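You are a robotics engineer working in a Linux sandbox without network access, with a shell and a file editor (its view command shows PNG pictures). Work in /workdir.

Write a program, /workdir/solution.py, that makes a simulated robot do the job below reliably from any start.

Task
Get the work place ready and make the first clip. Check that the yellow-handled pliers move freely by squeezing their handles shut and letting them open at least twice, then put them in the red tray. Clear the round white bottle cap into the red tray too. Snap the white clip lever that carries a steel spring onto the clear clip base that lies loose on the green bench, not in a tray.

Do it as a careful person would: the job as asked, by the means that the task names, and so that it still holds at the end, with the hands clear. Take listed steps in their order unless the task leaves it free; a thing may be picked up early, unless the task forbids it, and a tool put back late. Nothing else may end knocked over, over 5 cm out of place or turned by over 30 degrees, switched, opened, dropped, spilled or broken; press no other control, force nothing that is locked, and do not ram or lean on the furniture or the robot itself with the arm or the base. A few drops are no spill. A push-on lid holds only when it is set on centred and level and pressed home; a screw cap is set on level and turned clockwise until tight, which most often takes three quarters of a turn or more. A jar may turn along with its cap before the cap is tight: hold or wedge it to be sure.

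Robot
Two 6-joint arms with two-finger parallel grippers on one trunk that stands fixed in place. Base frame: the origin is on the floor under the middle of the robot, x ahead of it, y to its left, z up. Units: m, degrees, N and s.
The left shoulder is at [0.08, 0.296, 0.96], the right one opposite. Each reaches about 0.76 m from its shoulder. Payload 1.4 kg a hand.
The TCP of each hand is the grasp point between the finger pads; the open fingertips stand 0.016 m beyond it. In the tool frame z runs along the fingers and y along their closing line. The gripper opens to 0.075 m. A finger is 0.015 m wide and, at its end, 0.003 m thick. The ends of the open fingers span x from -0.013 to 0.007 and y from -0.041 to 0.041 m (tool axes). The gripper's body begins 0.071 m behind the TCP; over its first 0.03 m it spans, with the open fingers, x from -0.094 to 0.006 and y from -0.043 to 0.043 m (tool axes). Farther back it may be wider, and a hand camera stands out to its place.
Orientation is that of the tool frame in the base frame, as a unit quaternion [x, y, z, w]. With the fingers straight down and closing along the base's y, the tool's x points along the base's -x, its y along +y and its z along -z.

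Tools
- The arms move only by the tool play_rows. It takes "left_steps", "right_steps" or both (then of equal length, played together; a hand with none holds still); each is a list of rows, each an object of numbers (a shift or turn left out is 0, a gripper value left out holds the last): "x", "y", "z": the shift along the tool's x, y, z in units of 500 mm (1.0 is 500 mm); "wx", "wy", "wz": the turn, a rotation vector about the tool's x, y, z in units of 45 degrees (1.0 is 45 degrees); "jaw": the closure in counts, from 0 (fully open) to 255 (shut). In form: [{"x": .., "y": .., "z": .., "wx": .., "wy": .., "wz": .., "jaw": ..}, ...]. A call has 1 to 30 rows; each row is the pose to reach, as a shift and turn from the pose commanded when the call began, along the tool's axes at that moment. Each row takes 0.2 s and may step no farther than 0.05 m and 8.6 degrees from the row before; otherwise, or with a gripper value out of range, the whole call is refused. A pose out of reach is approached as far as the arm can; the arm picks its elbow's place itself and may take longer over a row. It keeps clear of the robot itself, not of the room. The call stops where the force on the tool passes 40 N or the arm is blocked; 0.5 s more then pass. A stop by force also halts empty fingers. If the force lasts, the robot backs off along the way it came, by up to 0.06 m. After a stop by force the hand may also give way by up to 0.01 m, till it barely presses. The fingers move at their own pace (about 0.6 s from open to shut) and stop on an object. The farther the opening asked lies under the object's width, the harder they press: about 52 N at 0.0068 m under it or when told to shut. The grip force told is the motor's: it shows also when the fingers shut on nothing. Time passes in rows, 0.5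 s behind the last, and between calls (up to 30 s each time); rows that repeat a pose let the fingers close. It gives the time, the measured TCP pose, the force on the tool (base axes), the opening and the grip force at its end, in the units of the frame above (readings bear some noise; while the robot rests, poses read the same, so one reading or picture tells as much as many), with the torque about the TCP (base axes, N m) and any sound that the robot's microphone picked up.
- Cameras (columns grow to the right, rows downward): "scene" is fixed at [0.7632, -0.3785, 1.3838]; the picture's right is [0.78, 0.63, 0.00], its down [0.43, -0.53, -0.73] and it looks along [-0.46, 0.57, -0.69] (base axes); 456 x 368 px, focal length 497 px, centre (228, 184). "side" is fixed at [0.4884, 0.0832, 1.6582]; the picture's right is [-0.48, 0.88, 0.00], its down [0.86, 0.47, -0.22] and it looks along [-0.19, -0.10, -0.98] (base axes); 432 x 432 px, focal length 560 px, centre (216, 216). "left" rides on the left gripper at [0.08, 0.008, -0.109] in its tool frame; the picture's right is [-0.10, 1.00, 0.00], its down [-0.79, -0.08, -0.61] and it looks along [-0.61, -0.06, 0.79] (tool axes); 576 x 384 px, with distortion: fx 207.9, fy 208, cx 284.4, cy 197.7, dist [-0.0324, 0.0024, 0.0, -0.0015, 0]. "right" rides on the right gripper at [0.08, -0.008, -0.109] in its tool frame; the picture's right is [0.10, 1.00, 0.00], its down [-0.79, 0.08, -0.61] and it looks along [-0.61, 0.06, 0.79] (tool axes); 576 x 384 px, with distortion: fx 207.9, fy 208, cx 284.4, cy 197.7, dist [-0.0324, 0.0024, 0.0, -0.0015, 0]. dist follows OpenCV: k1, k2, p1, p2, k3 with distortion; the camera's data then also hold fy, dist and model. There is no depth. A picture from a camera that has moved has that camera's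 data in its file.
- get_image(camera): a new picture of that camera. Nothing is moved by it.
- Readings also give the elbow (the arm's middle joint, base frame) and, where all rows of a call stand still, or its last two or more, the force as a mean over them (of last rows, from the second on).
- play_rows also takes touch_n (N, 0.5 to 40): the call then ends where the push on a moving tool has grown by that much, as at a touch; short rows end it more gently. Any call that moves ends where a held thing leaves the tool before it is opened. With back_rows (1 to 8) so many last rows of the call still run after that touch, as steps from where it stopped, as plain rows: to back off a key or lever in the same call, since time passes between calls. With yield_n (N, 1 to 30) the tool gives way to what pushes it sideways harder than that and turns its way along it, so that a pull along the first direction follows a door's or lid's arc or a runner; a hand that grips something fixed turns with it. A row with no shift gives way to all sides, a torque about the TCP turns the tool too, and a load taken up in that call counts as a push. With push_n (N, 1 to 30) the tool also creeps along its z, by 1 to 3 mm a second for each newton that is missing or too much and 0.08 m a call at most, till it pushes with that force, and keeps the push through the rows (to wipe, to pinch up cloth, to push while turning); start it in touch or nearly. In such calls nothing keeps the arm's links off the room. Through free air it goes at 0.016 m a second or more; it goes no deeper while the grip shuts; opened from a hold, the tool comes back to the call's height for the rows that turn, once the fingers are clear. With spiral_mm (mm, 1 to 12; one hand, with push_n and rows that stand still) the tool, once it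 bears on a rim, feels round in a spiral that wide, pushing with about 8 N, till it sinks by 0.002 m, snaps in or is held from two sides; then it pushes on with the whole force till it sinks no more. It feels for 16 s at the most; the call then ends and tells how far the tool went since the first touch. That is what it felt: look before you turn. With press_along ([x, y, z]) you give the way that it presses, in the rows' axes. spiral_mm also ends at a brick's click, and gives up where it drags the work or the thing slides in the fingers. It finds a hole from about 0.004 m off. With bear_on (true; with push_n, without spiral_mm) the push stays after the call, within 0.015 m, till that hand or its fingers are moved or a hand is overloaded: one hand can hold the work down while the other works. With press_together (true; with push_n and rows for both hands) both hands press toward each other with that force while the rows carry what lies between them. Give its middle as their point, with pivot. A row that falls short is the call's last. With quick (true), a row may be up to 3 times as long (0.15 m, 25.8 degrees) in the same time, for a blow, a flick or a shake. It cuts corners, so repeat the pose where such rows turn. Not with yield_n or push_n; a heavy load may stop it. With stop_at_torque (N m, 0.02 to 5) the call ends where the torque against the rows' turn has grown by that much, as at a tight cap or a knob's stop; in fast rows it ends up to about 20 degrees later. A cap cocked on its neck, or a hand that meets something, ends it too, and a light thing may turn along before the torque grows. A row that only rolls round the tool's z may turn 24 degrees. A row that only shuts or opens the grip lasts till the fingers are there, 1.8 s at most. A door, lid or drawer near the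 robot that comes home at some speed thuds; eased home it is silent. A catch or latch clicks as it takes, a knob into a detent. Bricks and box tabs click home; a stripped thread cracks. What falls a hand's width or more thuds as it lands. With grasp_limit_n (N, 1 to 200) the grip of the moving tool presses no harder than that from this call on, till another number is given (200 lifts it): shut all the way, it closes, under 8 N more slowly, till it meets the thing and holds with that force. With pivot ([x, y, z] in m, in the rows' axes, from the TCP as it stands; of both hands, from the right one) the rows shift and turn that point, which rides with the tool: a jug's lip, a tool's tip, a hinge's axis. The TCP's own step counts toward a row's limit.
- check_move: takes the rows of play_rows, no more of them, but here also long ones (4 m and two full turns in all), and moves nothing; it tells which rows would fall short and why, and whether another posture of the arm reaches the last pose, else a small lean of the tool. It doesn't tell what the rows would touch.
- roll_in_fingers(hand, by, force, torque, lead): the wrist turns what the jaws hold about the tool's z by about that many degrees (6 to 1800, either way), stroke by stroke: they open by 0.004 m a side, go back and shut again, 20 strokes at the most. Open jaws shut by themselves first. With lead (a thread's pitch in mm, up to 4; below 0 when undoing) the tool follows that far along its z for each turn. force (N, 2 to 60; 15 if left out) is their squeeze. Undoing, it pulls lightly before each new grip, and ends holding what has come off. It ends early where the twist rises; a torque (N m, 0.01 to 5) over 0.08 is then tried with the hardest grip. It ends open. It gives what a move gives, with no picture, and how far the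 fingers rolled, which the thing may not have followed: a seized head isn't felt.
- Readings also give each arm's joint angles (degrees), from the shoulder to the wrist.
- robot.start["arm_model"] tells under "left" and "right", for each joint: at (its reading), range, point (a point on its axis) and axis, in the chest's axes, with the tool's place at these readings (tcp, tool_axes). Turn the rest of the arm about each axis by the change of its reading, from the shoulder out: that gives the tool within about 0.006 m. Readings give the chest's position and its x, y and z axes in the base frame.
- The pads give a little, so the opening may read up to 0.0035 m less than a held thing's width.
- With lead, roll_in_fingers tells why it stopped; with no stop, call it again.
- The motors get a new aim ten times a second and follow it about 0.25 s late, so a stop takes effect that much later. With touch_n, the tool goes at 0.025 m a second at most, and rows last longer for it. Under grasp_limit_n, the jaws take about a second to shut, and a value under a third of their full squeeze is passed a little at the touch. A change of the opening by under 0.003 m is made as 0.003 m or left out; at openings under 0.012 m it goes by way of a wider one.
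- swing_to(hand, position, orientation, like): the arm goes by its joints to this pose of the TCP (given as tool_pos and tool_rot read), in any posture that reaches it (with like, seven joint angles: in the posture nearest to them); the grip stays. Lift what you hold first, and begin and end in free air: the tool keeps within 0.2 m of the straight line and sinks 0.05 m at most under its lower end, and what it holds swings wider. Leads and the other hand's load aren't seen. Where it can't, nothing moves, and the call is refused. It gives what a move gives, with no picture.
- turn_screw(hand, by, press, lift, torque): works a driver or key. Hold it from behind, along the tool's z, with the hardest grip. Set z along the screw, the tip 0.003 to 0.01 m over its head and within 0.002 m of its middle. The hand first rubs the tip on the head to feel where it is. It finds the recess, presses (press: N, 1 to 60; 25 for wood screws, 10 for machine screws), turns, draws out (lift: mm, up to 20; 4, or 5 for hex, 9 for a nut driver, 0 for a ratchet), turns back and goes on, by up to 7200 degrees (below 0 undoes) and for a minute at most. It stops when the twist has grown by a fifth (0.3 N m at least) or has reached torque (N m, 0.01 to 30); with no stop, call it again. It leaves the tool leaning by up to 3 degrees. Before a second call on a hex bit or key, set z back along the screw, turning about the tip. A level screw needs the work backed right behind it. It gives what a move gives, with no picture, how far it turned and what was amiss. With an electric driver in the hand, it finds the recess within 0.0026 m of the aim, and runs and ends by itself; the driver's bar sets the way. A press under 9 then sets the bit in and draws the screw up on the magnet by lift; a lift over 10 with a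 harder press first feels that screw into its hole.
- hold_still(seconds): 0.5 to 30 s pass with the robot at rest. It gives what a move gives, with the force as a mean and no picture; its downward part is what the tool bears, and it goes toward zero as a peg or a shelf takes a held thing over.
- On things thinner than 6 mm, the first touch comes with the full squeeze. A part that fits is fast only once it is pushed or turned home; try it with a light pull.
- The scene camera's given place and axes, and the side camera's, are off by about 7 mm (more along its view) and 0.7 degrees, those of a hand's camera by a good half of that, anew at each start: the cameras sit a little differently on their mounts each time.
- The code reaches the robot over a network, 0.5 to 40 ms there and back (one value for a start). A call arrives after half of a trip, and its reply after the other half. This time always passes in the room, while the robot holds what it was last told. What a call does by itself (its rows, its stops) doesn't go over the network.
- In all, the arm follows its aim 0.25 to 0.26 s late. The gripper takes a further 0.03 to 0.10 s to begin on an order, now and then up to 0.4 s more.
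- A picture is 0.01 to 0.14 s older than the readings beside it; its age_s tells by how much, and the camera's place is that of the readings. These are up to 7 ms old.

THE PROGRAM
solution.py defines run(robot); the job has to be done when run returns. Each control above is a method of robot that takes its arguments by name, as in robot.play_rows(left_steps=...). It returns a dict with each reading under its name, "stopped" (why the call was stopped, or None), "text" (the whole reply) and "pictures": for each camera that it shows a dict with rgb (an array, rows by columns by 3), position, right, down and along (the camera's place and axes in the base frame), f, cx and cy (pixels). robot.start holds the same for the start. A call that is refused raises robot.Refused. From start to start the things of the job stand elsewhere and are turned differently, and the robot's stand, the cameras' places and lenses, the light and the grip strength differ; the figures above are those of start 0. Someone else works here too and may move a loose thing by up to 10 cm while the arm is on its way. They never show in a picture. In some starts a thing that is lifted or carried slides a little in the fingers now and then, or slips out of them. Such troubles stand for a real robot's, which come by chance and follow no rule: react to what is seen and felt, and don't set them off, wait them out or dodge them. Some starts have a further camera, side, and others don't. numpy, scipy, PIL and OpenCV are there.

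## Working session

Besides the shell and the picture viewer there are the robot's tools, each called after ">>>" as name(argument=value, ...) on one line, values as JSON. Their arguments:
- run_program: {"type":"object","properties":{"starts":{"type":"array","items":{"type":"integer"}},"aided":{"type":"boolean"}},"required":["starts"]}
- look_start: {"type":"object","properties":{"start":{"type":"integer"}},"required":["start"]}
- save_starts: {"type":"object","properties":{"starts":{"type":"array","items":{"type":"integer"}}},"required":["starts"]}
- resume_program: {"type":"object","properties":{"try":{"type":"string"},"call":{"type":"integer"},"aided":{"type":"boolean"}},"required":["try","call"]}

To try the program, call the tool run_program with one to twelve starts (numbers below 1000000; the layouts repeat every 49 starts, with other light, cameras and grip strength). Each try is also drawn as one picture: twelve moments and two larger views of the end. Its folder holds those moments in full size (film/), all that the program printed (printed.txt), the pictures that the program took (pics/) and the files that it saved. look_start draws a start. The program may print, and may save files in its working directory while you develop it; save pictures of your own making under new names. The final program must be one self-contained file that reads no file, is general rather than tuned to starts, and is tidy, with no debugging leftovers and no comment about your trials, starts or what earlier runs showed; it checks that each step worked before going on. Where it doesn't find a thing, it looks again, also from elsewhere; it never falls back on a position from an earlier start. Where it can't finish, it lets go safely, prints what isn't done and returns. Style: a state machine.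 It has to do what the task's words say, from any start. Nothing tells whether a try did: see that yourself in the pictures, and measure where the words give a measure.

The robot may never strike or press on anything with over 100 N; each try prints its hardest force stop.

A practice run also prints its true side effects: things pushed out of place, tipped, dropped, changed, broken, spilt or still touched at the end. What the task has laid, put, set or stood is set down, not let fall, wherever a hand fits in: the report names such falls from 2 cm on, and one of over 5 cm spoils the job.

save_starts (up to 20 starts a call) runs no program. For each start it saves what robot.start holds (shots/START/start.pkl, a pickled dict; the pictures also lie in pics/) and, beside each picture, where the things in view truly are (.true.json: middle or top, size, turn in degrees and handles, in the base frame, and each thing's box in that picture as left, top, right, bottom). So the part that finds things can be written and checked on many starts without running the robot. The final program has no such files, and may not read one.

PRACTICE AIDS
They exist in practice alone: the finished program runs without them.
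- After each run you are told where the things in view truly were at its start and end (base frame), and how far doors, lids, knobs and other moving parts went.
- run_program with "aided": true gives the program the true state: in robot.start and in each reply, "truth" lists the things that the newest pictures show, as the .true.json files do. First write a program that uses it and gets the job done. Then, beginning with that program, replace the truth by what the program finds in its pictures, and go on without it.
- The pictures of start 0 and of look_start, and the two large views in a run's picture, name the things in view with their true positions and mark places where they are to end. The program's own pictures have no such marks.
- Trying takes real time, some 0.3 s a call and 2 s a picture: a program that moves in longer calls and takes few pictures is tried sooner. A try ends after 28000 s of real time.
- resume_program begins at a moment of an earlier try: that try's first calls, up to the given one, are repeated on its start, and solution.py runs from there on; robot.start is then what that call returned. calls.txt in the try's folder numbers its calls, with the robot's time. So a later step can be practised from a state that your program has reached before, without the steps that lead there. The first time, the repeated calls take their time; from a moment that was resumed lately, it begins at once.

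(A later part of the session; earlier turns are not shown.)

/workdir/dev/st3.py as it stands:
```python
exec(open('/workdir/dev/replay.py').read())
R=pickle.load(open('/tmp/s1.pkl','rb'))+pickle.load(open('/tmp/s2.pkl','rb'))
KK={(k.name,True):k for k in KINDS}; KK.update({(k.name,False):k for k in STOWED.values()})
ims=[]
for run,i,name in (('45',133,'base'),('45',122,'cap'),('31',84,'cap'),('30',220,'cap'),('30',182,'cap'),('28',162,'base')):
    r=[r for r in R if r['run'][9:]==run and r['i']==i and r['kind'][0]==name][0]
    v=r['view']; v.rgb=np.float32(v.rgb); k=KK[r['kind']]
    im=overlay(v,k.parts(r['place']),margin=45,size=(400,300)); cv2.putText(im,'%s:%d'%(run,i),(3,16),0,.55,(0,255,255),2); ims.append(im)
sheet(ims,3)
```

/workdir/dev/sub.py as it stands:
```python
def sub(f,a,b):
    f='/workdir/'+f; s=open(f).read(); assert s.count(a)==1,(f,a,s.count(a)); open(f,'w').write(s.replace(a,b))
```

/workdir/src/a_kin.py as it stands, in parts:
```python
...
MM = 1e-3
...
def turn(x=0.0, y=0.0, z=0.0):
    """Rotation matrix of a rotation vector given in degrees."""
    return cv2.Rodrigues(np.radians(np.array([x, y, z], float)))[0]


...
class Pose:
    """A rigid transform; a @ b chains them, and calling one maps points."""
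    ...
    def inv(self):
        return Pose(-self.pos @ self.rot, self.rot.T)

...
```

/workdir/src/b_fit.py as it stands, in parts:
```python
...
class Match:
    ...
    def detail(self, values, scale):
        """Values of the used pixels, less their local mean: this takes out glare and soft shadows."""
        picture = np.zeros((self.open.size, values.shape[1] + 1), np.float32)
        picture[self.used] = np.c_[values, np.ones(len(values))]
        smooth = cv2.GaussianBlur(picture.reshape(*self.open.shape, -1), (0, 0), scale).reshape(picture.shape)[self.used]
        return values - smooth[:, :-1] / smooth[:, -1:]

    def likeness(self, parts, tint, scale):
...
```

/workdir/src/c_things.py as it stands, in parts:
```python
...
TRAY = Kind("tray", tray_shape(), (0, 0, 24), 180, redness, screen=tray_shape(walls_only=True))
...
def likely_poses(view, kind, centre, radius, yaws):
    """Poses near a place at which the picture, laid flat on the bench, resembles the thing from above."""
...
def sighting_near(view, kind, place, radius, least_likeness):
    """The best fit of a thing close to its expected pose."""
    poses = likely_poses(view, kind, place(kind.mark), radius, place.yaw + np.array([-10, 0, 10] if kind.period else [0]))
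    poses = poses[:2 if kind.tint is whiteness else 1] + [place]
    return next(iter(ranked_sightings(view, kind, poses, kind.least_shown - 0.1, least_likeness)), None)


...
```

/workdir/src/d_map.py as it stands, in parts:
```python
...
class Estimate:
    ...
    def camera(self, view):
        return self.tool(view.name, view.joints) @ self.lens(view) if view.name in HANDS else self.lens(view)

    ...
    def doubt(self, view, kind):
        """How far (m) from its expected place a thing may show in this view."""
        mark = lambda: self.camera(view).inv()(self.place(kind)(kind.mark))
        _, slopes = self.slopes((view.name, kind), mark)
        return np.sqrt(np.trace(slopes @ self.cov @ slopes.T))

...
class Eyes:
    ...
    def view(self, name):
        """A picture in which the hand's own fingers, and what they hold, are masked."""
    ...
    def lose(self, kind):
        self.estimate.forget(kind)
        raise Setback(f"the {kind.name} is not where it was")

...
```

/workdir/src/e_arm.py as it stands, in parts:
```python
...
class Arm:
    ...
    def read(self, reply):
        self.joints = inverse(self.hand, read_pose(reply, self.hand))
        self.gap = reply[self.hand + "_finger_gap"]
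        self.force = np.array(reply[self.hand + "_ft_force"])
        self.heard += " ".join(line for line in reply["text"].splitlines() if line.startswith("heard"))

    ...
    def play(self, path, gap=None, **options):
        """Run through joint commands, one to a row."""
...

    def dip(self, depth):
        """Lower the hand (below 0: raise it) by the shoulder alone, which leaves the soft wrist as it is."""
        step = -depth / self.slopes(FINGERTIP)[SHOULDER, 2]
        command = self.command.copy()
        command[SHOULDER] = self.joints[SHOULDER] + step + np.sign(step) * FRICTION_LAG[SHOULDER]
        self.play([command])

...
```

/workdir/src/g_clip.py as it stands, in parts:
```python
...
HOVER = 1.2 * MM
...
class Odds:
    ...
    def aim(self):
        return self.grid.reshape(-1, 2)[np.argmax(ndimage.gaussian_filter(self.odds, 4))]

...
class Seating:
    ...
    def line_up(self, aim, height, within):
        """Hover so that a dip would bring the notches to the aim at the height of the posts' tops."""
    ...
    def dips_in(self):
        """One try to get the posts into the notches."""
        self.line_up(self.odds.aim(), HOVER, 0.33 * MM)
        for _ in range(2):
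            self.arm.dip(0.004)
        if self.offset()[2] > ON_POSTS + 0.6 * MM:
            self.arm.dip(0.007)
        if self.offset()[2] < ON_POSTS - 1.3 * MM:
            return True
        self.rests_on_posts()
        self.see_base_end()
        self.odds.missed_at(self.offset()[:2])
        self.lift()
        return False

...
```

```bash
cd /workdir && cat src/f_room.py
```

```text
# ---------------------------------------------------------------- free space and the choice of grasps

CELL, GRID_CORNER, GRID_SIZE = 0.005, np.array([0.1, -0.45, BENCH_Z]), (150, 190, 29)
PLENTY, EASY, FEASIBLE = 12.0, 4.0, -1.0
FAR, TRUNK_X = 0.04, 0.16
VESSEL_HEIGHTS = ((is_yellow, 0.019), (is_red, 0.029), (is_light_blue, 0.103))


def hand_wires():
    """Edges of one finger with the jaws shut, and of the gripper's body and its camera, in the tool's axes."""
    sections = [(16, -5, 3), (0, -19, 7), (-14, -30, 9), (-32, -45, 19), (-50, -65, 22)]
    finger = prism(1, 1, box(-94, 6, 0, 25), -68, -55)
    for (z0, x0, y0), (z1, x1, y1) in zip(sections, sections[1:]):
        finger += walls(1, box(x0, 6, 0, y0), z0, box(x1, 6, 0, y1), z1)
    body = prism(1, 1, box(-94, 6, -50, 50), -110, -71) + prism(1, 1, box(60, 100, -30, 30), -130, -92)
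    return wire(Shape(finger).loops(Pose()), 6 * MM), wire(Shape(body).loops(Pose()), 12 * MM)


FINGER_WIRE, BODY_WIRE = hand_wires()


@lru_cache(maxsize=32)
def hand_points(gap):
    finger = FINGER_WIRE + [0, gap / 2, 0]
    return np.vstack([finger, finger * [1, -1, 1], BODY_WIRE])


def nearest(tree, points):
    return min(tree.query(points, distance_upper_bound=FAR)[0].min(), FAR)


def with_content(mask):
    """The pixels of trays and baskets, and of what lies in them."""
    count, labels, stats, _ = cv2.connectedComponentsWithStats(cv2.dilate(np.uint8(mask), np.ones((3, 3), np.uint8)))
    filled = np.zeros(mask.shape, np.uint8)
    for label in 1 + np.flatnonzero(stats[1:count, cv2.CC_STAT_AREA] > 200):
        cv2.fillConvexPoly(filled, cv2.convexHull(cv2.findNonZero(np.uint8(labels == label))), 1)
    return filled > 0


class Room:
    """What stands on the bench: space is solid until the bench, or a vessel of known height, has been seen below it."""

    def __init__(self, estimate, views):
        self.estimate = estimate
        self.points = np.float32(GRID_CORNER + CELL * np.moveaxis(np.indices(GRID_SIZE), 0, -1))
        free = np.logical_or.reduce([self.seen_through(view) for view in views])
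        free[..., 0] |= self.under_things()
        labels, _ = ndimage.label(ndimage.binary_opening(free[..., 0], iterations=2))
        bench = labels == 1 + np.argmax(np.bincount(labels.ravel(), minlength=2)[1:])
        taken = ndimage.binary_opening(np.maximum.accumulate(bench, axis=0) & ~free[..., 0], np.ones((3, 3)))
        self.elbow_room = CELL * ndimage.distance_transform_edt(ndimage.binary_fill_holes(bench) & ~taken)
        overhang = CELL * ndimage.distance_transform_edt(~taken)[..., None]
        labels, _ = ndimage.label(~free & (overhang <= 0.012 + 0.3 * (self.points[..., 2] - BENCH_Z)))
        self.solid = cKDTree(self.points[np.isin(labels, labels[..., 0]) & (labels > 0)])

    def seen_through(self, view):
        rgb, view.pose = cv2.GaussianBlur(view.rgb, (0, 0), 1.0), self.estimate.camera(view)
        tops = np.where(is_bench(rgb), 0, 255).astype(np.uint8)
        for colour, height in VESSEL_HEIGHTS:
            tops[with_content(colour(rgb))] = np.ceil(height / CELL)
        tops = cv2.dilate(tops | 255 * view.hidden, np.ones((3, 3), np.uint8))
        return np.dstack([view.sample(np.uint8(tops <= level), self.points[:, :, level]) > 0
                          for level in range(GRID_SIZE[2])])

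    def under_things(self):
        covered = np.zeros(GRID_SIZE[:2], np.uint8)
        for kind in self.estimate.things():
            cells = self.cells(self.estimate.place(kind)(kind.outline))[:, ::-1]
            cv2.fillConvexPoly(covered, cv2.convexHull(np.ascontiguousarray(cells)), 1)
        return ndimage.binary_dilation(covered, iterations=2)

    @staticmethod
    def cells(points):
        return np.clip(np.round((points - GRID_CORNER)[:, :2] / CELL), 0, np.array(GRID_SIZE[:2]) - 1).astype(np.int32)

    def clearance(self, points, spared):
        """Distance of points from the known things, but for those spared, and from all else on the bench."""
        things = [nearest(kind.edges, self.estimate.place(kind).inv()(points))
                  for kind in self.estimate.things() if kind not in spared]
        return min(things, default=FAR), nearest(self.solid, points)

    def room_round(self, kind, pose):
        """How far a thing at this pose would lie from all else, and from the bench's edge."""
        points = pose(kind.edges.data[::4])
        return min(self.elbow_room[tuple(self.cells(points).T)].min(), self.clearance(points, [kind])[0])

    def spots(self, kind):
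        """Poses on the bare bench at which a thing could lie with room round it."""
        here = self.estimate.place(kind)(kind.mark) if self.estimate.knows(kind) else np.array([*WORK_CENTRE, 0])
        for centre in self.points[::5, ::5, 0][self.elbow_room[::5, ::5] > 0.04]:
            if np.hypot(*(centre[:2] - WORK_CENTRE)) < 0.25:
                for yaw in range(0, 360, 30):
                    pose = on_bench(centre - turn(z=yaw) @ kind.mark, yaw)
                    if self.room_round(kind, pose) > 0.028:
                        yield np.hypot(*(centre - here)[:2]), pose


class Grasp:
    """The tool's pose in the frame of a thing, with the fingers' opening, the grip's force and the widths that it may
    find, the fingertips' rise over the bench, and the offset from which they come (all lengths in mm). `twist` is
    how the jaws move the thing as they shut; `spare` is the ease that has to be kept in reserve."""

    def __init__(self, tool, opening, force=0, widths=(0, 0), rise=0, approach=(0, 0, 15), twist=None, cost=0, spare=0):
        self.tool, self.force, self.twist, self.cost, self.spare = tool, force, twist or Pose(), cost, spare
        self.opening, self.widths, self.rise = opening * MM, np.array(widths) * MM, rise * MM
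        self.approach, self.letting_go = np.array(approach) * MM, (opening - 4) * MM


def grasps(along, facings, leans, banks, opening, force, widths, rise=0.0, askew=(0,), flat=False):
    """Grasps at a place along a thing's axis, with the fingertips just over the bench. Jaws that are set askew turn
    the thing as they shut; a flat thing is taken with the lowest part of the slanted fingertips."""
    found, place = [], Pose((along * MM, 0, 0))
    for facing, lean, bank, skew in product(facings, leans, banks, askew):
        tool = hand_at(place.pos, facing, lean, bank) @ Pose((-5 * MM * flat * np.tanh((lean + 12) / 25), 0, 0))
        cost = 0.06 * abs(lean - 8) + 0.4 * max(lean - 38, 0) + 0.3 * abs(bank) + 1.5 * (skew / 15) ** 2
        found.append(Grasp(tool.raised(rise * MM - lowest_corner(tool, opening * MM)), opening, force, widths, rise,
                           twist=place @ Pose(rot=turn(z=skew)) @ place.inv(), cost=cost))
    return found


LEANS = (-28, -20, -10, 0, 10, 20, 30, 38)
CARRYING = {PLIERS: grasps(-2, (0, 180), LEANS, (0, 8, -8), 28, 40, (13, 20), rise=0.5),
            CAP: grasps(0, range(0, 360, 20), (-15, 0, 12, 24, 32, 36, 41, 44), (0,), 38, 10, (22, 31), rise=2.5),
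            BASE: grasps(-4, (0, 180), LEANS + (44,), (0,), 28, 12, (10, 15.5), askew=(0, 15, -15, 30, -30), flat=True),
            LEVER: grasps(-3, (0, 180), LEANS, (0,), 28, 15, (13, 20), rise=0.5, flat=True)}
SQUEEZING = grasps(45, (0, 180), LEANS, (0,), 75, 45, (35, 56))

Option = namedtuple("Option", "ease hand grasp goal", defaults=(None, None, None))


def free_choice(choices):
    return [Option(PLENTY - grasp.cost, hand, grasp) for hand in HANDS for grasp in choices]


def easiest(options):
    return sorted((option for option in options if option.hand), key=lambda option: -option.ease)[:10]


class Planner:
    """Chooses hand, grasp and goal by their ease: the least of what the joints and the surroundings have to spare.
    Tool poses at which something has failed count as less easy."""

    def __init__(self, estimate, room):
        self.estimate, self.room, self.failures = estimate, room, []

    def ease(self, kind, option, pose, gap, to_beat):
        grasp, tool = option.grasp, pose @ option.grasp.tool
        ease = min(joint_room(self.estimate.joints_for(option.hand, tool)) - grasp.spare, PLENTY)
        share = 1 - grasp.cost / PLENTY
        if min(ease, share * ease) > to_beat:
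            points, (back, _, low) = tool(hand_points(gap)), tool(BODY_WIRE).min(0)
            things, others = self.room.clearance(np.vstack([points, points + pose.rot @ grasp.approach]), [kind])
            room = min(3 * things - 4 * MM, 0.86 * others - 3.5 * MM, low - BENCH_Z - 2 * MM, back - TRUNK_X)
            ease = min(ease, room / MM - grasp.spare)
            share *= 0.6 ** sum(hand == option.hand and np.all(np.less(apart(tool, failed), (0.03, 15)))
                                for hand, failed in self.failures)
        return min(ease, share * ease)

    def best_at(self, kind, pose, options):
        """The easiest of these options for a thing that lies at this pose."""
        best = Option(FEASIBLE)
        for option in sorted(options, key=lambda option: -option.ease):
            if option.ease <= best.ease:
                break
            ease = min(option.ease, self.ease(kind, option, pose @ option.grasp.twist, option.grasp.opening, best.ease))
            if ease > best.ease:
                best = option._replace(ease=ease)
        return best

    def carrying(self, kind, goals, options):
        """These options, each with its easiest goal among pairs of ease and pose."""
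        goals, found = sorted(goals, key=lambda goal: -goal[0]), []
        for option in options:
            best = Option(FEASIBLE)
            for bound, goal in goals:
                if min(bound, option.ease) <= best.ease:
                    break
                ease = min(bound, option.ease, self.ease(kind, option, goal, option.grasp.letting_go, best.ease))
                if ease > best.ease:
                    best = option._replace(ease=ease, goal=goal)
            found += [best] * bool(best.hand)
        return found

    def relay(self, kind, options):
        """The easiest way to carry a thing to a spot on the bench at which one of these options is easy."""
        place, options = self.estimate.place(kind), easiest(options)
        picks = easiest([self.best_at(kind, place, [option]) for option in free_choice(CARRYING[kind])])
        spots = self.room.spots(kind) if picks else []
        goals = [(self.best_at(kind, spot, options).ease - 12 * way, spot) for way, spot in spots]
        return (easiest(self.carrying(kind, goals, picks)) + [Option(FEASIBLE)])[0]

    def pliers_goals(self):
        """Poses in the tray that leave a pocket beside the nose, best with the handles away from the other things."""
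        goals, stowed = [], STOWED[PLIERS]
        for end, side, (aside, yaw, ease) in product((0, 180), (1, -1), ((12, 11, PLENTY), (9, 7, 6.0))):
            place = self.estimate.place(TRAY) @ Pose(rot=turn(z=end)) @ Pose((0, -side * aside * MM, 0), turn(z=side * yaw))
            things, _ = self.room.clearance(place(PLIERS.edges.data), [PLIERS, TRAY])
            goals.append((ease - 0.15 * (FAR - things) / MM, place @ stowed.rest))
        return goals

    def cap_goals(self):
        """Poses on the tray's floor that are open from above."""
        tray, goals = self.estimate.place(TRAY), []
        column = np.vstack([face(1, arc(0, 0, 14.15), z)[0][1] for z in range(5, 45, 4)])
        for x in np.linspace(-24, 24, 9) * MM:
            room, y = max((self.room.clearance(tray(column + (x, y, 0)), [CAP])[0], y) for y in np.arange(-18, 19) * MM)
            place = tray((x, y, 0))
            goals += [(3 * room / MM - 4, on_bench(place, yaw) @ STOWED[CAP].rest) for yaw in range(0, 360, 20)]
        return goals
```

```bash
cd /workdir && cat src/h_job.py
```

```text
# ---------------------------------------------------------------- the skills

PARKED = np.array([0, -10, 80, 75, 0, 0.0])
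LOOKOUTS = np.array([[-32, 33, 80, 57, 0, -25.0], [-20, 33, 85, 60, 0, 70.0]])
MIRROR = {"left": np.ones(6), "right": np.array([-1, 1, 1, 1, -1, -1.0])}
LOOK_HEIGHT = 0.09


class Worker:
    """Looks round, takes things and sets them down. One arm works while the other is parked."""

    def __init__(self, robot):
        self.estimate = Estimate()
        self.arms = {hand: Arm(hand, robot, self.estimate) for hand in HANDS}
        self.eyes = Eyes(robot, self.estimate, self.arms)
        self.room = self.planner = self.attempt = None
        self.homes = {}

    def rise(self, arm, height=0.14):
        arm.glide(arm.tool.raised(max(0.0, BENCH_Z + height - arm.tool(FINGERTIP)[2])))

    def park(self, arm):
        if np.abs(arm.joints - PARKED).max() > 3:
            self.rise(arm)
            arm.follow([PARKED])

    def use(self, hand):
        for other in HANDS:
            if other != hand:
                self.park(self.arms[other])
        return self.arms[hand]

    def fixed_views(self):
        return (self.eyes.view(camera) for camera in self.eyes.fixed)

    def hand_views(self):
        """Pictures from high up, from two places for each empty hand."""
        for hand in () if any(arm.load for arm in self.arms.values()) else HANDS:
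            arm = self.use(hand)
            self.rise(arm)
            for joints in LOOKOUTS:
                arm.follow([joints * MIRROR[hand]], gap=FULL_GAP)
                yield self.eyes.view(hand)

    def parked_views(self):
        for arm in self.arms.values():
            self.park(arm)
        yield from self.fixed_views()

    def find(self, *kinds):
        """Look for one thing in any of its forms, with one camera after the other; returns the form seen."""
        for kind in kinds:
            self.estimate.forget(kind)
        for view in chain(self.hand_views(), self.parked_views()):
            seen = self.eyes.scan(view, kinds)
            for kind in kinds:
                if kind in seen:
                    return kind
        raise Setback(f"no camera shows the {kinds[0].name}")

    def need(self, *kinds):
        for kind in kinds:
            if not self.estimate.knows(kind):
                self.find(kind)

    def travel(self, arm, goal, **options):
        """Go to a tool pose, no higher than it takes to stay clear of everything."""
        first, last = arm.joints, self.estimate.joints_for(arm.hand, goal)
        count = int(np.abs(last - first).max() / 6) + 2
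        shares = np.linspace(0, 1, count)
        poses = [self.estimate.tool(arm.hand, first + share * (last - first)) for share in shares]
        ends = np.interp(shares, (0, 1), (arm.tool(FINGERTIP)[2], goal(FINGERTIP)[2]))
        points = hand_points(options.get("gap", arm.gap))
        if arm.load:
            points = np.vstack([points, arm.held(arm.load.shape.points)])
        for height in BENCH_Z + np.arange(0.02, 0.17, 0.01):
            route = [pose.raised(max(height, end) - pose(FINGERTIP)[2]) for pose, end in zip(poses, ends)]
            if all(min(self.room.clearance(pose(points), [])) > 0.012 for pose in route):
                break
        level = [self.estimate.joints_for(arm.hand, pose) for pose in route[1:]]
        arm.follow(arm.line(arm.tool, route[0]) + level + arm.line(route[-1], goal), pace=0.025, **options)

    def reach(self, kind, option):
        """Bring the fingers down to a thing, looking at it on the way, and feel for the height."""
        arm, grasp, planned = self.use(option.hand), option.grasp, self.estimate.place(kind)

        def tool(height):
            place = self.estimate.place(kind)
            return (place if kind.period else Pose(place.pos, planned.rot)).raised(height) @ grasp.twist @ grasp.tool

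        self.attempt = arm.hand, tool(0)
        self.travel(arm, tool(LOOK_HEIGHT), gap=FULL_GAP)
        self.eyes.watch(arm.hand, kind, has_to_show=True)
        for height in (0.04, 0.016):
            arm.glide(tool(height), gap=grasp.opening)
            self.eyes.watch(arm.hand, kind)
        arm.settle(tool(0.014)(FINGERTIP), (0.001, 0.002))
        floor = tool(-grasp.rise)(FINGERTIP)[2]
        for _ in range(3):
            if not arm.lower_onto(floor) or arm.tool(FINGERTIP)[2] > floor + 0.008:
                raise Setback(f"the fingers did not get down to the {kind.name}")
            self.estimate.take_height(arm.hand, lambda: arm.tool(FINGERTIP)[2:] - floor + 0.9 * MM, 0.4 * MM)
            landing = arm.joints
            arm.dip(-grasp.rise - 0.001)
            for _ in range(2):
                self.eyes.watch(arm.hand, kind, alone=True)
                arm.settle(tool(0)(FINGERTIP), (0.8 * MM, 0.5 * MM))
            if abs((tool(0).inv() @ self.estimate.tool(arm.hand, landing))(FINGERTIP)[1]) < 0.0035:
                break  # otherwise a finger may have landed on the thing itself
        if not grasp.rise:
            arm.dip(0.002)
        return arm

    def take(self, kind, option):
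        arm, grasp = self.reach(kind, option), option.grasp
        held = arm.tool.inv() @ self.estimate.place(kind) @ grasp.twist
        arm.grip(0, rows=5, grasp_limit_n=4)
        arm.grip(0, grasp_limit_n=grasp.force)
        self.estimate.forget(kind)
        self.homes.pop(kind, None)
        if not grasp.widths[0] < arm.gap < grasp.widths[1]:
            raise Setback(f"the fingers missed the {kind.name}")
        arm.load, arm.held = kind, Pose(held.pos * [1, 0, 1], grasp.tool.inv().rot) @ kind.rest
        arm.glide(arm.tool.raised(0.018), spacing=0.005)
        return arm

    def release(self, arm, opening):
        arm.play([arm.joints])
        arm.load = None
        arm.grip(opening, rows=3)
        arm.glide(arm.tool.raised(0.045), spacing=0.008)

    def set_down(self, arm, goal, opening, form, landmark=None):
        """Lower the held thing till it is borne, and let go. `goal` is its pose, from the landmark if there is one."""
        def pose():
            return self.estimate.place(landmark) @ goal if landmark else goal

        def tool(height):
            return pose().raised(height) @ form.rest @ arm.held.inv()

        self.travel(arm, tool(0.045))
        if landmark:
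            if not set(self.eyes.scan(self.eyes.view(arm.hand))) & {landmark, *STOWED.values()}:
                self.eyes.lose(landmark)
            arm.glide(tool(0.028))
            arm.settle(tool(0.028)(FINGERTIP), (0.001, 0.002))
        arm.glide(tool(0.007), spacing=0.005)
        arm.settle(tool(0.006)(FINGERTIP), (0.0015, 0.002), tries=5)
        floor = tool(0)(FINGERTIP)[2]
        if form is LEVER:  # a push would drive its spring out
            arm.settle(tool(0.0005)(FINGERTIP), (0.002, 0.001), tries=5)
        elif not arm.lower_onto(floor) or arm.tool(FINGERTIP)[2] > floor + 0.012:
            raise Setback(f"the {form.name} did not come to rest at the right height")
        self.estimate.expect(form, pose(), 0.008)
        self.release(arm, opening)

    def confirm(self, arm, form):
        """Look at a thing that has just been let go."""
        self.rise(arm, LOOK_HEIGHT + 0.02)
        arm.grip(FULL_GAP)
        if form not in self.eyes.scan(self.eyes.view(arm.hand), [form]):
            self.eyes.lose(form)

    def carry(self, kind, option, form, landmark=None):
        goal = self.estimate.place(landmark).inv() @ option.goal if landmark else option.goal
        arm = self.take(kind, option)
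        self.set_down(arm, goal @ kind.rest @ form.rest.inv(), option.grasp.letting_go, form, landmark)
        self.confirm(arm, form)

    def choose(self, kind, options, enough=EASY):
        """The easiest option; where none is easy enough, the thing is first brought to a better spot."""
        for move in range(3):
            best = self.planner.best_at(kind, self.estimate.place(kind), options)
            if best.ease >= enough or move == 2:
                break
            relay = self.planner.relay(kind, options)
            if relay.ease <= best.ease + 2 * bool(best.hand):
                break
            self.carry(kind, relay, kind)
        if not best.hand:
            raise Setback(f"the {kind.name} cannot be reached")
        return best

    def put_aside(self, arm):
        """Set what the hand holds down on the nearest free spot of the bench."""
        kind, grasp = arm.load, Grasp(arm.load.rest @ arm.held.inv(), arm.gap / MM + 12)
        below = arm.tool(arm.held.pos)
        goals = [(PLENTY - 50 * np.hypot(*(spot.pos - below)[:2]), spot) for _, spot in self.room.spots(kind)]
        for option in self.planner.carrying(kind, goals, [Option(PLENTY, arm.hand, grasp)]):
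            return self.set_down(arm, option.goal, grasp.letting_go, kind)
        self.let_go(arm)

    def let_go(self, arm):
        """Lower what the hand holds onto whatever is under it."""
        arm.lower_onto(BENCH_Z + 0.04, beyond=0.055)
        self.release(arm, arm.gap + 0.008)

    def free_hands(self):
        """Set down what a hand still holds, open it and lift it clear."""
        for arm in self.arms.values():
            for kind in (TRAY, BASE):
                if arm.load and arm.load is not kind and not self.estimate.knows(kind):
                    self.rise(arm, 0.045)
                    any(kind in self.eyes.scan(self.eyes.view(name), [kind]) for name in [arm.hand, *self.eyes.fixed])
            if arm.load:
                self.put_aside(arm)
            elif arm.tool(FINGERTIP)[2] < BENCH_Z + 0.04:
                self.release(arm, min(arm.gap + 0.01, FULL_GAP))


# ---------------------------------------------------------------- the job

class State(Enum):
    SURVEY = "finding the things"
    CHECK_PLIERS = "checking the pliers"
    STOW_PLIERS = "putting the pliers in the tray"
    STOW_CAP = "putting the cap in the tray"
    MAKE_CLIP = "snapping the lever onto the base"
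    WITHDRAW = "taking the hands away"
    END = "end"


class Job(Worker):
    """The state machine. A state that meets a setback is entered again, with free hands and after a new look."""

    TRIES = 7

    def __init__(self, robot):
        super().__init__(robot)
        self.robot, self.snapped, self.setbacks = robot, False, Counter()
        self.machine = {  # state: its action, the next state, and the next state when it has to be given up
            State.SURVEY: (self.survey, State.CHECK_PLIERS, State.WITHDRAW),
            State.CHECK_PLIERS: (self.check_pliers, State.STOW_PLIERS, State.STOW_PLIERS),
            State.STOW_PLIERS: (lambda: self.stow(PLIERS), State.STOW_CAP, State.STOW_CAP),
            State.STOW_CAP: (lambda: self.stow(CAP), State.MAKE_CLIP, State.MAKE_CLIP),
            State.MAKE_CLIP: (self.make_clip, State.WITHDRAW, State.WITHDRAW),
            State.WITHDRAW: (self.withdraw, State.END, State.END)}

    def run(self):
        state, done = State.SURVEY, set()
        while state is not State.END:
            action, following, instead = self.machine[state]
            try:
                if state is not State.WITHDRAW or not self.setbacks[state]:
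                    self.free_hands()
                action()
                done.add(state)
                state = following
            except (Setback, self.robot.Refused) as setback:
                print(f"Setback in {state.value}: {setback}")
                self.estimate.unsettle()
                if self.attempt:
                    self.planner.failures.append(self.attempt)
                    self.attempt = None
                self.setbacks[state] += 1
                if self.setbacks[state] == self.TRIES:
                    state = instead
        undone = [state.value for state in self.machine if state not in done]
        print("Not done: " + "; ".join(undone) if undone else "The job is done.")

    def survey(self):
        views = []
        for view in chain(self.fixed_views(), self.hand_views()):
            self.eyes.scan(view, [kind for kind in KINDS if not self.estimate.knows(kind)])
            views.append(view)
        self.room = Room(self.estimate, views)
        self.planner = Planner(self.estimate, self.room)

    def check_pliers(self):
        self.need(PLIERS)
        option = self.choose(PLIERS, free_choice(SQUEEZING))
        arm, (least, most) = self.reach(PLIERS, option), option.grasp.widths
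        for _ in range(3):
            shut = arm.grip(0, rows=7, grasp_limit_n=option.grasp.force)
            arm.grip(FULL_GAP, rows=4)
            if not least < shut < most:
                raise Setback("the pliers' handles did not shut")
        self.release(arm, FULL_GAP)
        self.estimate.expect(PLIERS, self.estimate.place(PLIERS), 0.008)
        self.confirm(arm, PLIERS)

    def stow(self, kind):
        stowed = STOWED[kind]
        self.need(TRAY)
        if not self.estimate.knows(kind) and self.find(kind, stowed) is stowed:
            return
        goals = self.planner.pliers_goals() if kind is PLIERS else self.planner.cap_goals()
        option = self.choose(kind, self.planner.carrying(kind, goals, free_choice(CARRYING[kind])))
        self.carry(kind, option, stowed, landmark=TRAY)

    def make_clip(self):
        if self.snapped:
            return
        self.need(LEVER, BASE)
        option = self.choose(LEVER, free_choice([LEVER_GRASP]), enough=0.0)
        self.choose(BASE, [Option(PLENTY, option.hand, SEAT_GRASP)])
        arm = self.take(LEVER, option)
        seating = Seating(arm, self.eyes, picky=self.setbacks[State.MAKE_CLIP] < 3)
        self.attempt = arm.hand, seating.tool_for((0, 0, 0))
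        self.travel(arm, seating.tool_for(BEHIND).raised(0.01))
        seating.stand_behind()
        home = self.homes.setdefault(BASE, self.estimate.place(BASE))
        self.snapped = seating.run()
        floor = arm.tool(FINGERTIP)[2]
        if not seating.base_comes_along():
            self.snapped = False
            raise Setback("the lever did not snap onto the base")
        if apart(home, self.estimate.place(BASE))[0] < 0.05:  # undo what the dips have pushed and turned the base
            arm.glide(home @ self.estimate.place(BASE).inv() @ arm.tool, spacing=0.005)
        arm.lower_onto(floor)
        self.release(arm, option.grasp.letting_go)

    def withdraw(self):
        for arm in self.arms.values():
            if arm.load:
                self.let_go(arm)
            self.park(arm)


def run(robot):
    Job(robot).run()
```

```bash
cd /workdir && cp -r src old/src9 && cat dev/sub.py dev/mk.sh dev/quiet.py dev/seatonly.py && wc -l dev/dbg.py && cat /tmp/st.py && cat /tmp/st3.py && awk 'length > 120 {print FILENAME": "FNR": "length}' src/*.py; python -m pyflakes --version
```

```text
def sub(f,a,b):
    f='/workdir/'+f; s=open(f).read(); assert s.count(a)==1,(f,a,s.count(a)); open(f,'w').write(s.replace(a,b))
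cd /workdir; cat src/[a-z]_*.py dev/rec.py "$@" > solution.py

_run0=run
def run(robot):
    import sys,io,builtins
    real=sys.stdout; sys.stdout=f=open('dbg.txt','w')
    try: _run0(robot)
    finally:
        sys.stdout=real; f.close()
        L=open('dbg.txt').read().splitlines(); print('\n'.join([l for l in L if l.startswith(('Setback','Not','The job'))][-6:]))
SKIP=(State.CHECK_PLIERS,State.STOW_PLIERS,State.STOW_CAP)
61 dev/dbg.py
import re,glob,sys,numpy as np
for d in sorted(sum([glob.glob('/workdir/runs/%s_*'%r) for r in sys.argv[1:]],[])):
    try: L=open(d+'/dbg.txt').read().splitlines()
    except Exception: continue
    out=[];hand=''
    for l in L:
        if 'choose lever' in l: out.append('\n      '+l.split()[3][0].upper())
        m=re.search(r'T \[(.*?)\] (-?\d+) (\d+)\|(\d+)',l)
        if 'behind' in l and m: out.append('[%s]'%m.group(2))
        elif 'missed at' in l and m: out.append(m.group(2))
        elif ' IN ' in l: out.append('IN')
    print(d.split('/')[-1],' '.join(out).replace('\n      ','',1))
exec(open('/workdir/dev/load.py').read())
import re,glob,sys
np.set_printoptions(precision=2,suppress=True,linewidth=200)
A=lambda s:np.array(s.split(),float)
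rows=[]
for n,d in enumerate(sorted(sum([glob.glob('/workdir/runs/%s_*'%r) for r in sys.argv[1:]],[]))):
    try: L=open(d+'/dbg.txt').read().splitlines()
    except Exception: continue
    for l in L:
        if 'choose lever' in l: hand=l.split()[3]
        m=re.search(r'\[(\d+)\]\s+lined aim \[(.*?)\] at \[(.*?)\]',l)
        if m: aim,at=A(m.group(2)),A(m.group(3))
        m=re.search(r' q \[(.*?)\] T \[.*?\] (-?\d+)',l)
        if m:
            q=A(m.group(1)); t=forward(hand,q); base=t@SEAT_GRASP.tool.inv(); N=np.array([.0065,0,.014])
            s=(forward(hand,q+[0,.01,0,0,0,0])(N)-t(N))@turn(z=base.yaw); s=s/s[2]; yaw0=int(m.group(2)); k=0
        m=re.search(r'missed at \[(.*?)\] z (\S+) T \[(.*?)\] (-?\d+)',l)
        if m: rows.append(np.r_[n,aim,at,s[:2],A(m.group(1)),float(m.group(2)),A(m.group(3))[:2],int(m.group(4)),k,0]); k+=1
        if ' IN ' in l: rows.append(np.r_[n,aim,at,s[:2],[np.nan]*5,yaw0,k,1])
R=np.array(rows); np.save('/tmp/dips.npy',R)
M=R[R[:,-1]==0]; M=M[np.abs(M[:,13])<4]
aim,at,s,land=M[:,1:3],M[:,3:6],M[:,6:8],M[:,8:10]
print(len(M),'slope range',s.min(0),s.max(0),'hover z',at[:,2].mean(),at[:,2].std())
pred=at[:,:2]+s*(3.9-at[:,2:3])
print('pred-aim',np.median(pred-aim,0),1.48*np.median(np.abs(pred-aim),0))
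for ax in (0,1):
    y=land[:,ax]-at[:,ax]; X=np.c_[np.ones(len(y)),s[:,ax],s[:,ax]*(5.3-at[:,2])]
    w=np.ones(len(y))
    for _ in range(10):
        c=np.linalg.lstsq(X*w[:,None],y*w,rcond=None)[0]; r=y-X@c; w=1/np.sqrt(1+(r/.4)**2)
    per=[np.median(r[M[:,0]==n]) for n in np.unique(M[:,0]) if (M[:,0]==n).sum()>5]
    print(ax,'coef',c,'resid mad',1.48*np.median(np.abs(r)),'pcts',np.percentile(r,[5,16,50,84,95]),'per start',np.array(per))
I=R[R[:,-1]==1]
print('IN hover',np.c_[I[:,3:6],I[:,6:8]])
src/b_fit.py: 210: 121
src/c_things.py: 215: 122
src/f_room.py: 198: 124
python3.13: No module named pyflakes
```

```bash
cd /workdir && cat dev/dbg.py; cat /tmp/ex.py; cat /tmp/an2.py
```

```text
import time as _time
def _wrap(cls,name,after):
    old=getattr(cls,name)
    def new(self,*a,**k):
        t=_time.process_time(); r=old(self,*a,**k); after(self,r,_time.process_time()-t,*a,**k); return r
    setattr(cls,name,new)
RB=[None]
def P(*a): print('[%d]'%RB[0].n,*a,flush=True)
def _tp(n):
    try: return RB[0].tp(n)
    except KeyError: return np.zeros(3),0,0
def _opt(o):
    if not o.hand: return 'none'
    r=(o.grasp.twist@o.grasp.tool).rot; return '%s ease %.1f face %.0f lean %.0f bank %.0f'%(o.hand,o.ease,heading(r[:,0]),np.degrees(np.arcsin(-r[2,0])),np.degrees(np.arcsin(r[2,1])))+(' goal %s %.0f'%((o.goal.pos[:2]*1000).round(),o.goal.yaw) if o.goal else '')
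def _err(E,k):
    p,y,t=_tp(k.name); e=E.place(k); c=e({'pliers':[.0165,-.011,0]}.get(k.name,[0,0,0]))*1000
    return '%s %s %.0f'%(k.name,(c-p)[:2].round(),wrap(e.yaw-y) if k.period==360 else 0)
_wrap(Job,'survey',lambda s,r,t:P('survey %.0fs'%t,[_err(s.estimate,k) for k in s.estimate.things()]))
_wrap(Planner,'relay',lambda s,r,t,k,o:P('relay %.1fs'%t,k.name,_opt(r)))
_wrap(Worker,'choose',lambda s,r,t,k,o,**kw:P('choose',k.name,_opt(r)))
_wrap(Worker,'find',lambda s,r,t,*k:P('found',_err(s.estimate,r),r in KINDS))
_wrap(Worker,'reach',lambda s,r,t,k,o:P('reached',k.name,'miss',((s.estimate.place(k)@o.grasp.twist@o.grasp.tool).pos-r.tool.pos)*-1000 if k.period else '','q',r.joints.round()))
_wrap(Worker,'take',lambda s,r,t,k,o,**kw:P('took',k.name,'gap %.1f'%(r.gap*1000),'held',r.held.pos*1000))
_wrap(Worker,'confirm',lambda s,r,t,a,k:P('confirmed',_err(s.estimate,k),'true z,tilt',_tp(k.name)[0][2],_tp(k.name)[2]))
def _tr():
    (a,ya,ta),(b,yb,tb)=_tp('lever'),_tp('base'); return 'T %s %d %d|%d'%(((a-b)@turn(z=yb)+[2.8,0,-1]).round(),wrap(ya-yb),ta,tb)
_wrap(Seating,'stand_behind',lambda s,r,t:P('behind gap %.1f'%(s.arm.gap*1000),'held',s.arm.held.pos*1000,'q',s.arm.joints.round(),_tr()))
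_wrap(Seating,'line_up',lambda s,r,t,aim,h,w:P('  lined aim',aim*1000,'at',s.offset()*1000))
_rp=Seating.rests_on_posts
def _l(s):
    s.z0=s.offset()[2]*1000; _rp(s)
Seating.rests_on_posts=_l
_wrap(Odds,'missed_at',lambda s,r,t,l:P('  missed at',l*1000,'z %.1f'%RB[0].seat.z0,_tr()))
_wrap(Seating,'__init__',lambda s,r,t,*a,**k:setattr(RB[0],'seat',s))
_wrap(Seating,'feel_posts',lambda s,r,t:P('  felt at z %.1f'%s.z0))
_wrap(Seating,'dips_in',lambda s,r,t:r and P('  IN',s.offset()*1000))
_bf=Seating.base_end_from
def _b(s,p):
    s.last=r=_bf(s,p); return r
Seating.base_end_from=_b
_wrap(Seating,'base_comes_along',lambda s,r,t:P('pull',r,None if s.last is None else s.last*1000,_tr(),'base z',_tp('base')[0][2]))
_press=Arm.press
def _p(a,f,pt=FINGERTIP):
    _press(a,f,pt); P('    press',f,'z %.1f'%((a.tool(pt)[2]-.754)*1000),'Fz',a.force[2],'gap %.1f'%(a.gap*1000),a.heard[-20:])
Arm.press=_p
def run(robot):
    RB[0]=rb=Rec(robot)
    try:
        job=Job(rb)
        for st in globals().get('SKIP',()): job.machine[st]=(lambda:None,)+job.machine[st][1:]
        job.run()
    finally: rb.save()
_wrap(Worker,'set_down',lambda s,r,t,a,g,o,f,*k:P('set down',f.name))
_wrap(Arm,'lower_onto',lambda s,r,t,h,**k:P('  lowered',r,'%.1f above, Fz %.1f'%((s.tool(FINGERTIP)[2]-h)*1000,s.force[2])))
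_wrap(Seating,'lever_tilt',lambda s,r,t,v:P('  tilt',r))
_sk=Seating.sinks
def _s(s,d,l):
    b=s.offset()[2]; r=_sk(s,d,l); P('    sinks %.0f: %.1f -> %.1f Fz %.1f'%(d*1000,b*1000,s.offset()[2]*1000,s.arm.force[2])); return r
Seating.sinks=_s
WALL=3300
exec(open('/workdir/dev/load.py').read())
import re
A=lambda s:np.array(s.split(),float)
out=[]
for d in sorted(sum([glob.glob('/workdir/runs/%s_*'%r) for r in ('047','048','049')],[])):
    f=open(d+'/log.pkl','rb'); C=[]; cmd={}
    while True:
        try: n,k,r=pickle.load(f)
        except Exception: break
        e=dict(n=n)
        if n=='start':
            for h in HANDS: cmd[h]=read_pose(r,h)
        if n=='play_rows' and 'refused' not in r:
            h='left' if 'left_steps' in k else 'right'; row=k[h+'_steps'][-1]
            cmd[h]=cmd[h]@Pose(np.array([row['x'],row['y'],row['z']])*.5,turn(*(45*np.array([row['wx'],row['wy'],row['wz']]))))
            if r.get('stopped'): cmd[h]=read_pose(r,h)
            e.update(q=inverse(h,read_pose(r,h)),c=inverse(h,cmd[h]),F=np.array(r[h+'_ft_force']),h=h)
        if n=='get_image':
            e['T']={t['name']:t for t in r.get('truth',[]) if t['name'] in ('sprung white clip lever','clear clip base')}
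        C.append(e)
    out.append((d.split('/')[-1],C,open(d+'/dbg.txt').read()))
pickle.dump(out,open('/tmp/calls.pkl','wb'))
import pickle,numpy as np
np.set_printoptions(precision=2,suppress=True,linewidth=200)
R=pickle.load(open('/tmp/rows.pkl','rb')); M=[r for r in R if np.isfinite(r['land'][0]) and r['fresh']]
print(len(M),'of',len(R),'fresh share',np.mean([r['fresh'] for r in R]))
def fit(feats,names):
    X=[];y=[]
    for r in M:
        F=np.array(feats(r)); 
        for ax in (0,1): X.append(np.r_[ax==0,ax==1,F[:,ax]]); y.append((r['land']-r['at'][:2])[ax])
    X,y=np.array(X,float),np.array(y); w=np.ones(len(y))
    for _ in range(10):
        c=np.linalg.lstsq(X*w[:,None],y*w,rcond=None)[0]; e=y-X@c; w=1/np.sqrt(1+(e/.5)**2)
    print(names,c,'mad x %.2f y %.2f'%tuple(1.48*np.median(np.abs(e.reshape(-1,2)),0))); return e.reshape(-1,2)
s=lambda r:r['J'][1,:2]/r['J'][1,2]
fit(lambda r:[s(r),s(r)*(5.3-r['at'][2])],'slope')
fit(lambda r:[s(r),s(r)*(5.3-r['at'][2])]+[r['J'][j,:2]*r['lag'][j] for j in (0,1,2,3,4)],'slope+lags 0 1 2 3 4')
fit(lambda r:[s(r),s(r)*(5.3-r['at'][2])]+[r['J'][j,:2]*r['lag'][j] for j in (3,4)],'slope+lags 3 4')
e=fit(lambda r:[s(r),(r['d1']@r['J'])[:2],(r['d2']@r['J'])[:2]],'slope, arm1, arm2')
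fit(lambda r:[s(r)]+[r['J'][j,:2]*r['d1'][j] for j in range(5)],'slope, d1 by joint')
for j in (3,4):
    L=np.array([r['lag'][j] for r in R]); d=np.array([r['d1'][j] for r in R]); IN=np.array([not np.isfinite(r['land'][0]) for r in R])
    for lo,hi in ((-2,-.6),(-.6,-.4),(-.4,-.25),(-.25,-.1),(-.1,.1),(.1,.25),(.25,.4),(.4,.6),(.6,2)):
        k=(L>=lo)&(L<hi); print(j,lo,hi,k.sum(),'d1 %.2f sd %.2f'%(d[k].mean(),d[k].std()),'IN',IN[k].sum())
```

```bash
cd /workdir && cat > /tmp/ed.py <<'E'
exec(open('/workdir/dev/sub.py').read())
sub('src/e_arm.py','''    def dip(self, depth):''','''    def relax(self):
        """Command the joints to where they stand, so that none strains against its friction or against a load."""
        self.play([self.joints])

    def dip(self, depth):''')
sub('src/h_job.py','''        arm.play([arm.joints])
''','''        arm.relax()
''')
sub('src/g_clip.py','''        self.line_up(self.odds.aim(), HOVER, 0.33 * MM)
''','''        self.line_up(self.odds.aim(), HOVER, 0.33 * MM)
        self.arm.relax()
''')
sub('src/b_fit.py','''        smooth = cv2.GaussianBlur(picture.reshape(*self.open.shape, -1), (0, 0), scale).reshape(picture.shape)[self.used]
''','''        smooth = cv2.GaussianBlur(picture.reshape(*self.open.shape, -1), (0, 0), scale)
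        smooth = smooth.reshape(picture.shape)[self.used]
''')
sub('src/c_things.py','''    poses = likely_poses(view, kind, place(kind.mark), radius, place.yaw + np.array([-10, 0, 10] if kind.period else [0]))
    poses = poses[:2 if kind.tint is whiteness else 1] + [place]
''','''    yaws = place.yaw + np.array([-10, 0, 10] if kind.period else [0])
    poses = likely_poses(view, kind, place(kind.mark), radius, yaws)[:2 if kind.tint is whiteness else 1] + [place]
''')
sub('src/f_room.py','''            place = self.estimate.place(TRAY) @ Pose(rot=turn(z=end)) @ Pose((0, -side * aside * MM, 0), turn(z=side * yaw))
''','''            tray = self.estimate.place(TRAY) @ Pose(rot=turn(z=end))
            place = tray @ Pose((0, -side * aside * MM, 0), turn(z=side * yaw))
''')
sub('src/d_map.py','''f"the {kind.name} is not where it was"''','''f"no {kind.name} at the expected place"''')
sub('src/d_map.py','''        mark = lambda: self.camera(view).inv()(self.place(kind)(kind.mark))
        _, slopes = self.slopes((view.name, kind), mark)
''','''        _, slopes = self.slopes((view.name, kind), lambda: self.camera(view).inv()(self.place(kind)(kind.mark)))
''')
E
python /tmp/ed.py && awk 'length > 120 {print FILENAME": "FNR": "length}' src/*.py; sh dev/mk.sh dev/dbg.py dev/quiet.py dev/seatonly.py && python -c "import solution" && python /tmp/st.py 049
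```

```text
049_start109 L [0] -1 [-1] -1 [-1] 4 [0] 2 [0] 0 [0] 5 [-1] 1 [-1] 0 [0] -2 [-1] -5 [0] -1 [-1] -1 [-1] -2 [0] 0 [0] 0 [-2] -8 [0] -2 [0] 4 [0] 
      L [0] 0 [-1] 0 [0] 0 [0] 0 [1] 0 [0] 0 [0] 0 [0] 0 [0] -1 [0] 1 [0] 0 [0] 0 [0] 2 [1] 0 [0] 0 [1] 0 [0] 0 [0] 0 [0] 
      L [1] 1 [0] 0 [1] 1 [1] 1 [1] 1 [1] 1 [1] IN 
      L [1] -2 [0] 1 [0] 3 [0] IN
049_start115 L [-2] -4 [-1] -3 [-1] -1 [1] 1 [3] 2 [-2] -2 [2] 4 [-1] 0 [2] IN
049_start116 L [0] IN
049_start120 L [5] 5 [3] 3 [1] 0 [5] 0 [3] 7 [8] 5 [0] 0 [4] -3 [-1] -1 [3] 7 [1] 2 [-1] -2 [0] 1 [1] 2 [-1] 0 [0] 0 [2] 4 [-1] -3 [-1] 
      L [0] 1 [0] 1 [1] 1 [1] 1 [0] 0 [0] 0 [0] IN
049_start134 L [-1] -1 [-1] -1 [-1] -1 [0] -1 [-1] IN
049_start51 L 
      L [0] IN
049_start52 L [0] -1 [-1] -1 [-2] -1 [0] 0 [0] 0 [-5] -4 [1] 0 [-1] -1 [0] 1 [0] 0 [-7] -8 [1] 0 [0] IN
049_start59 L [-1] 0 [0] 0 [0] IN
```

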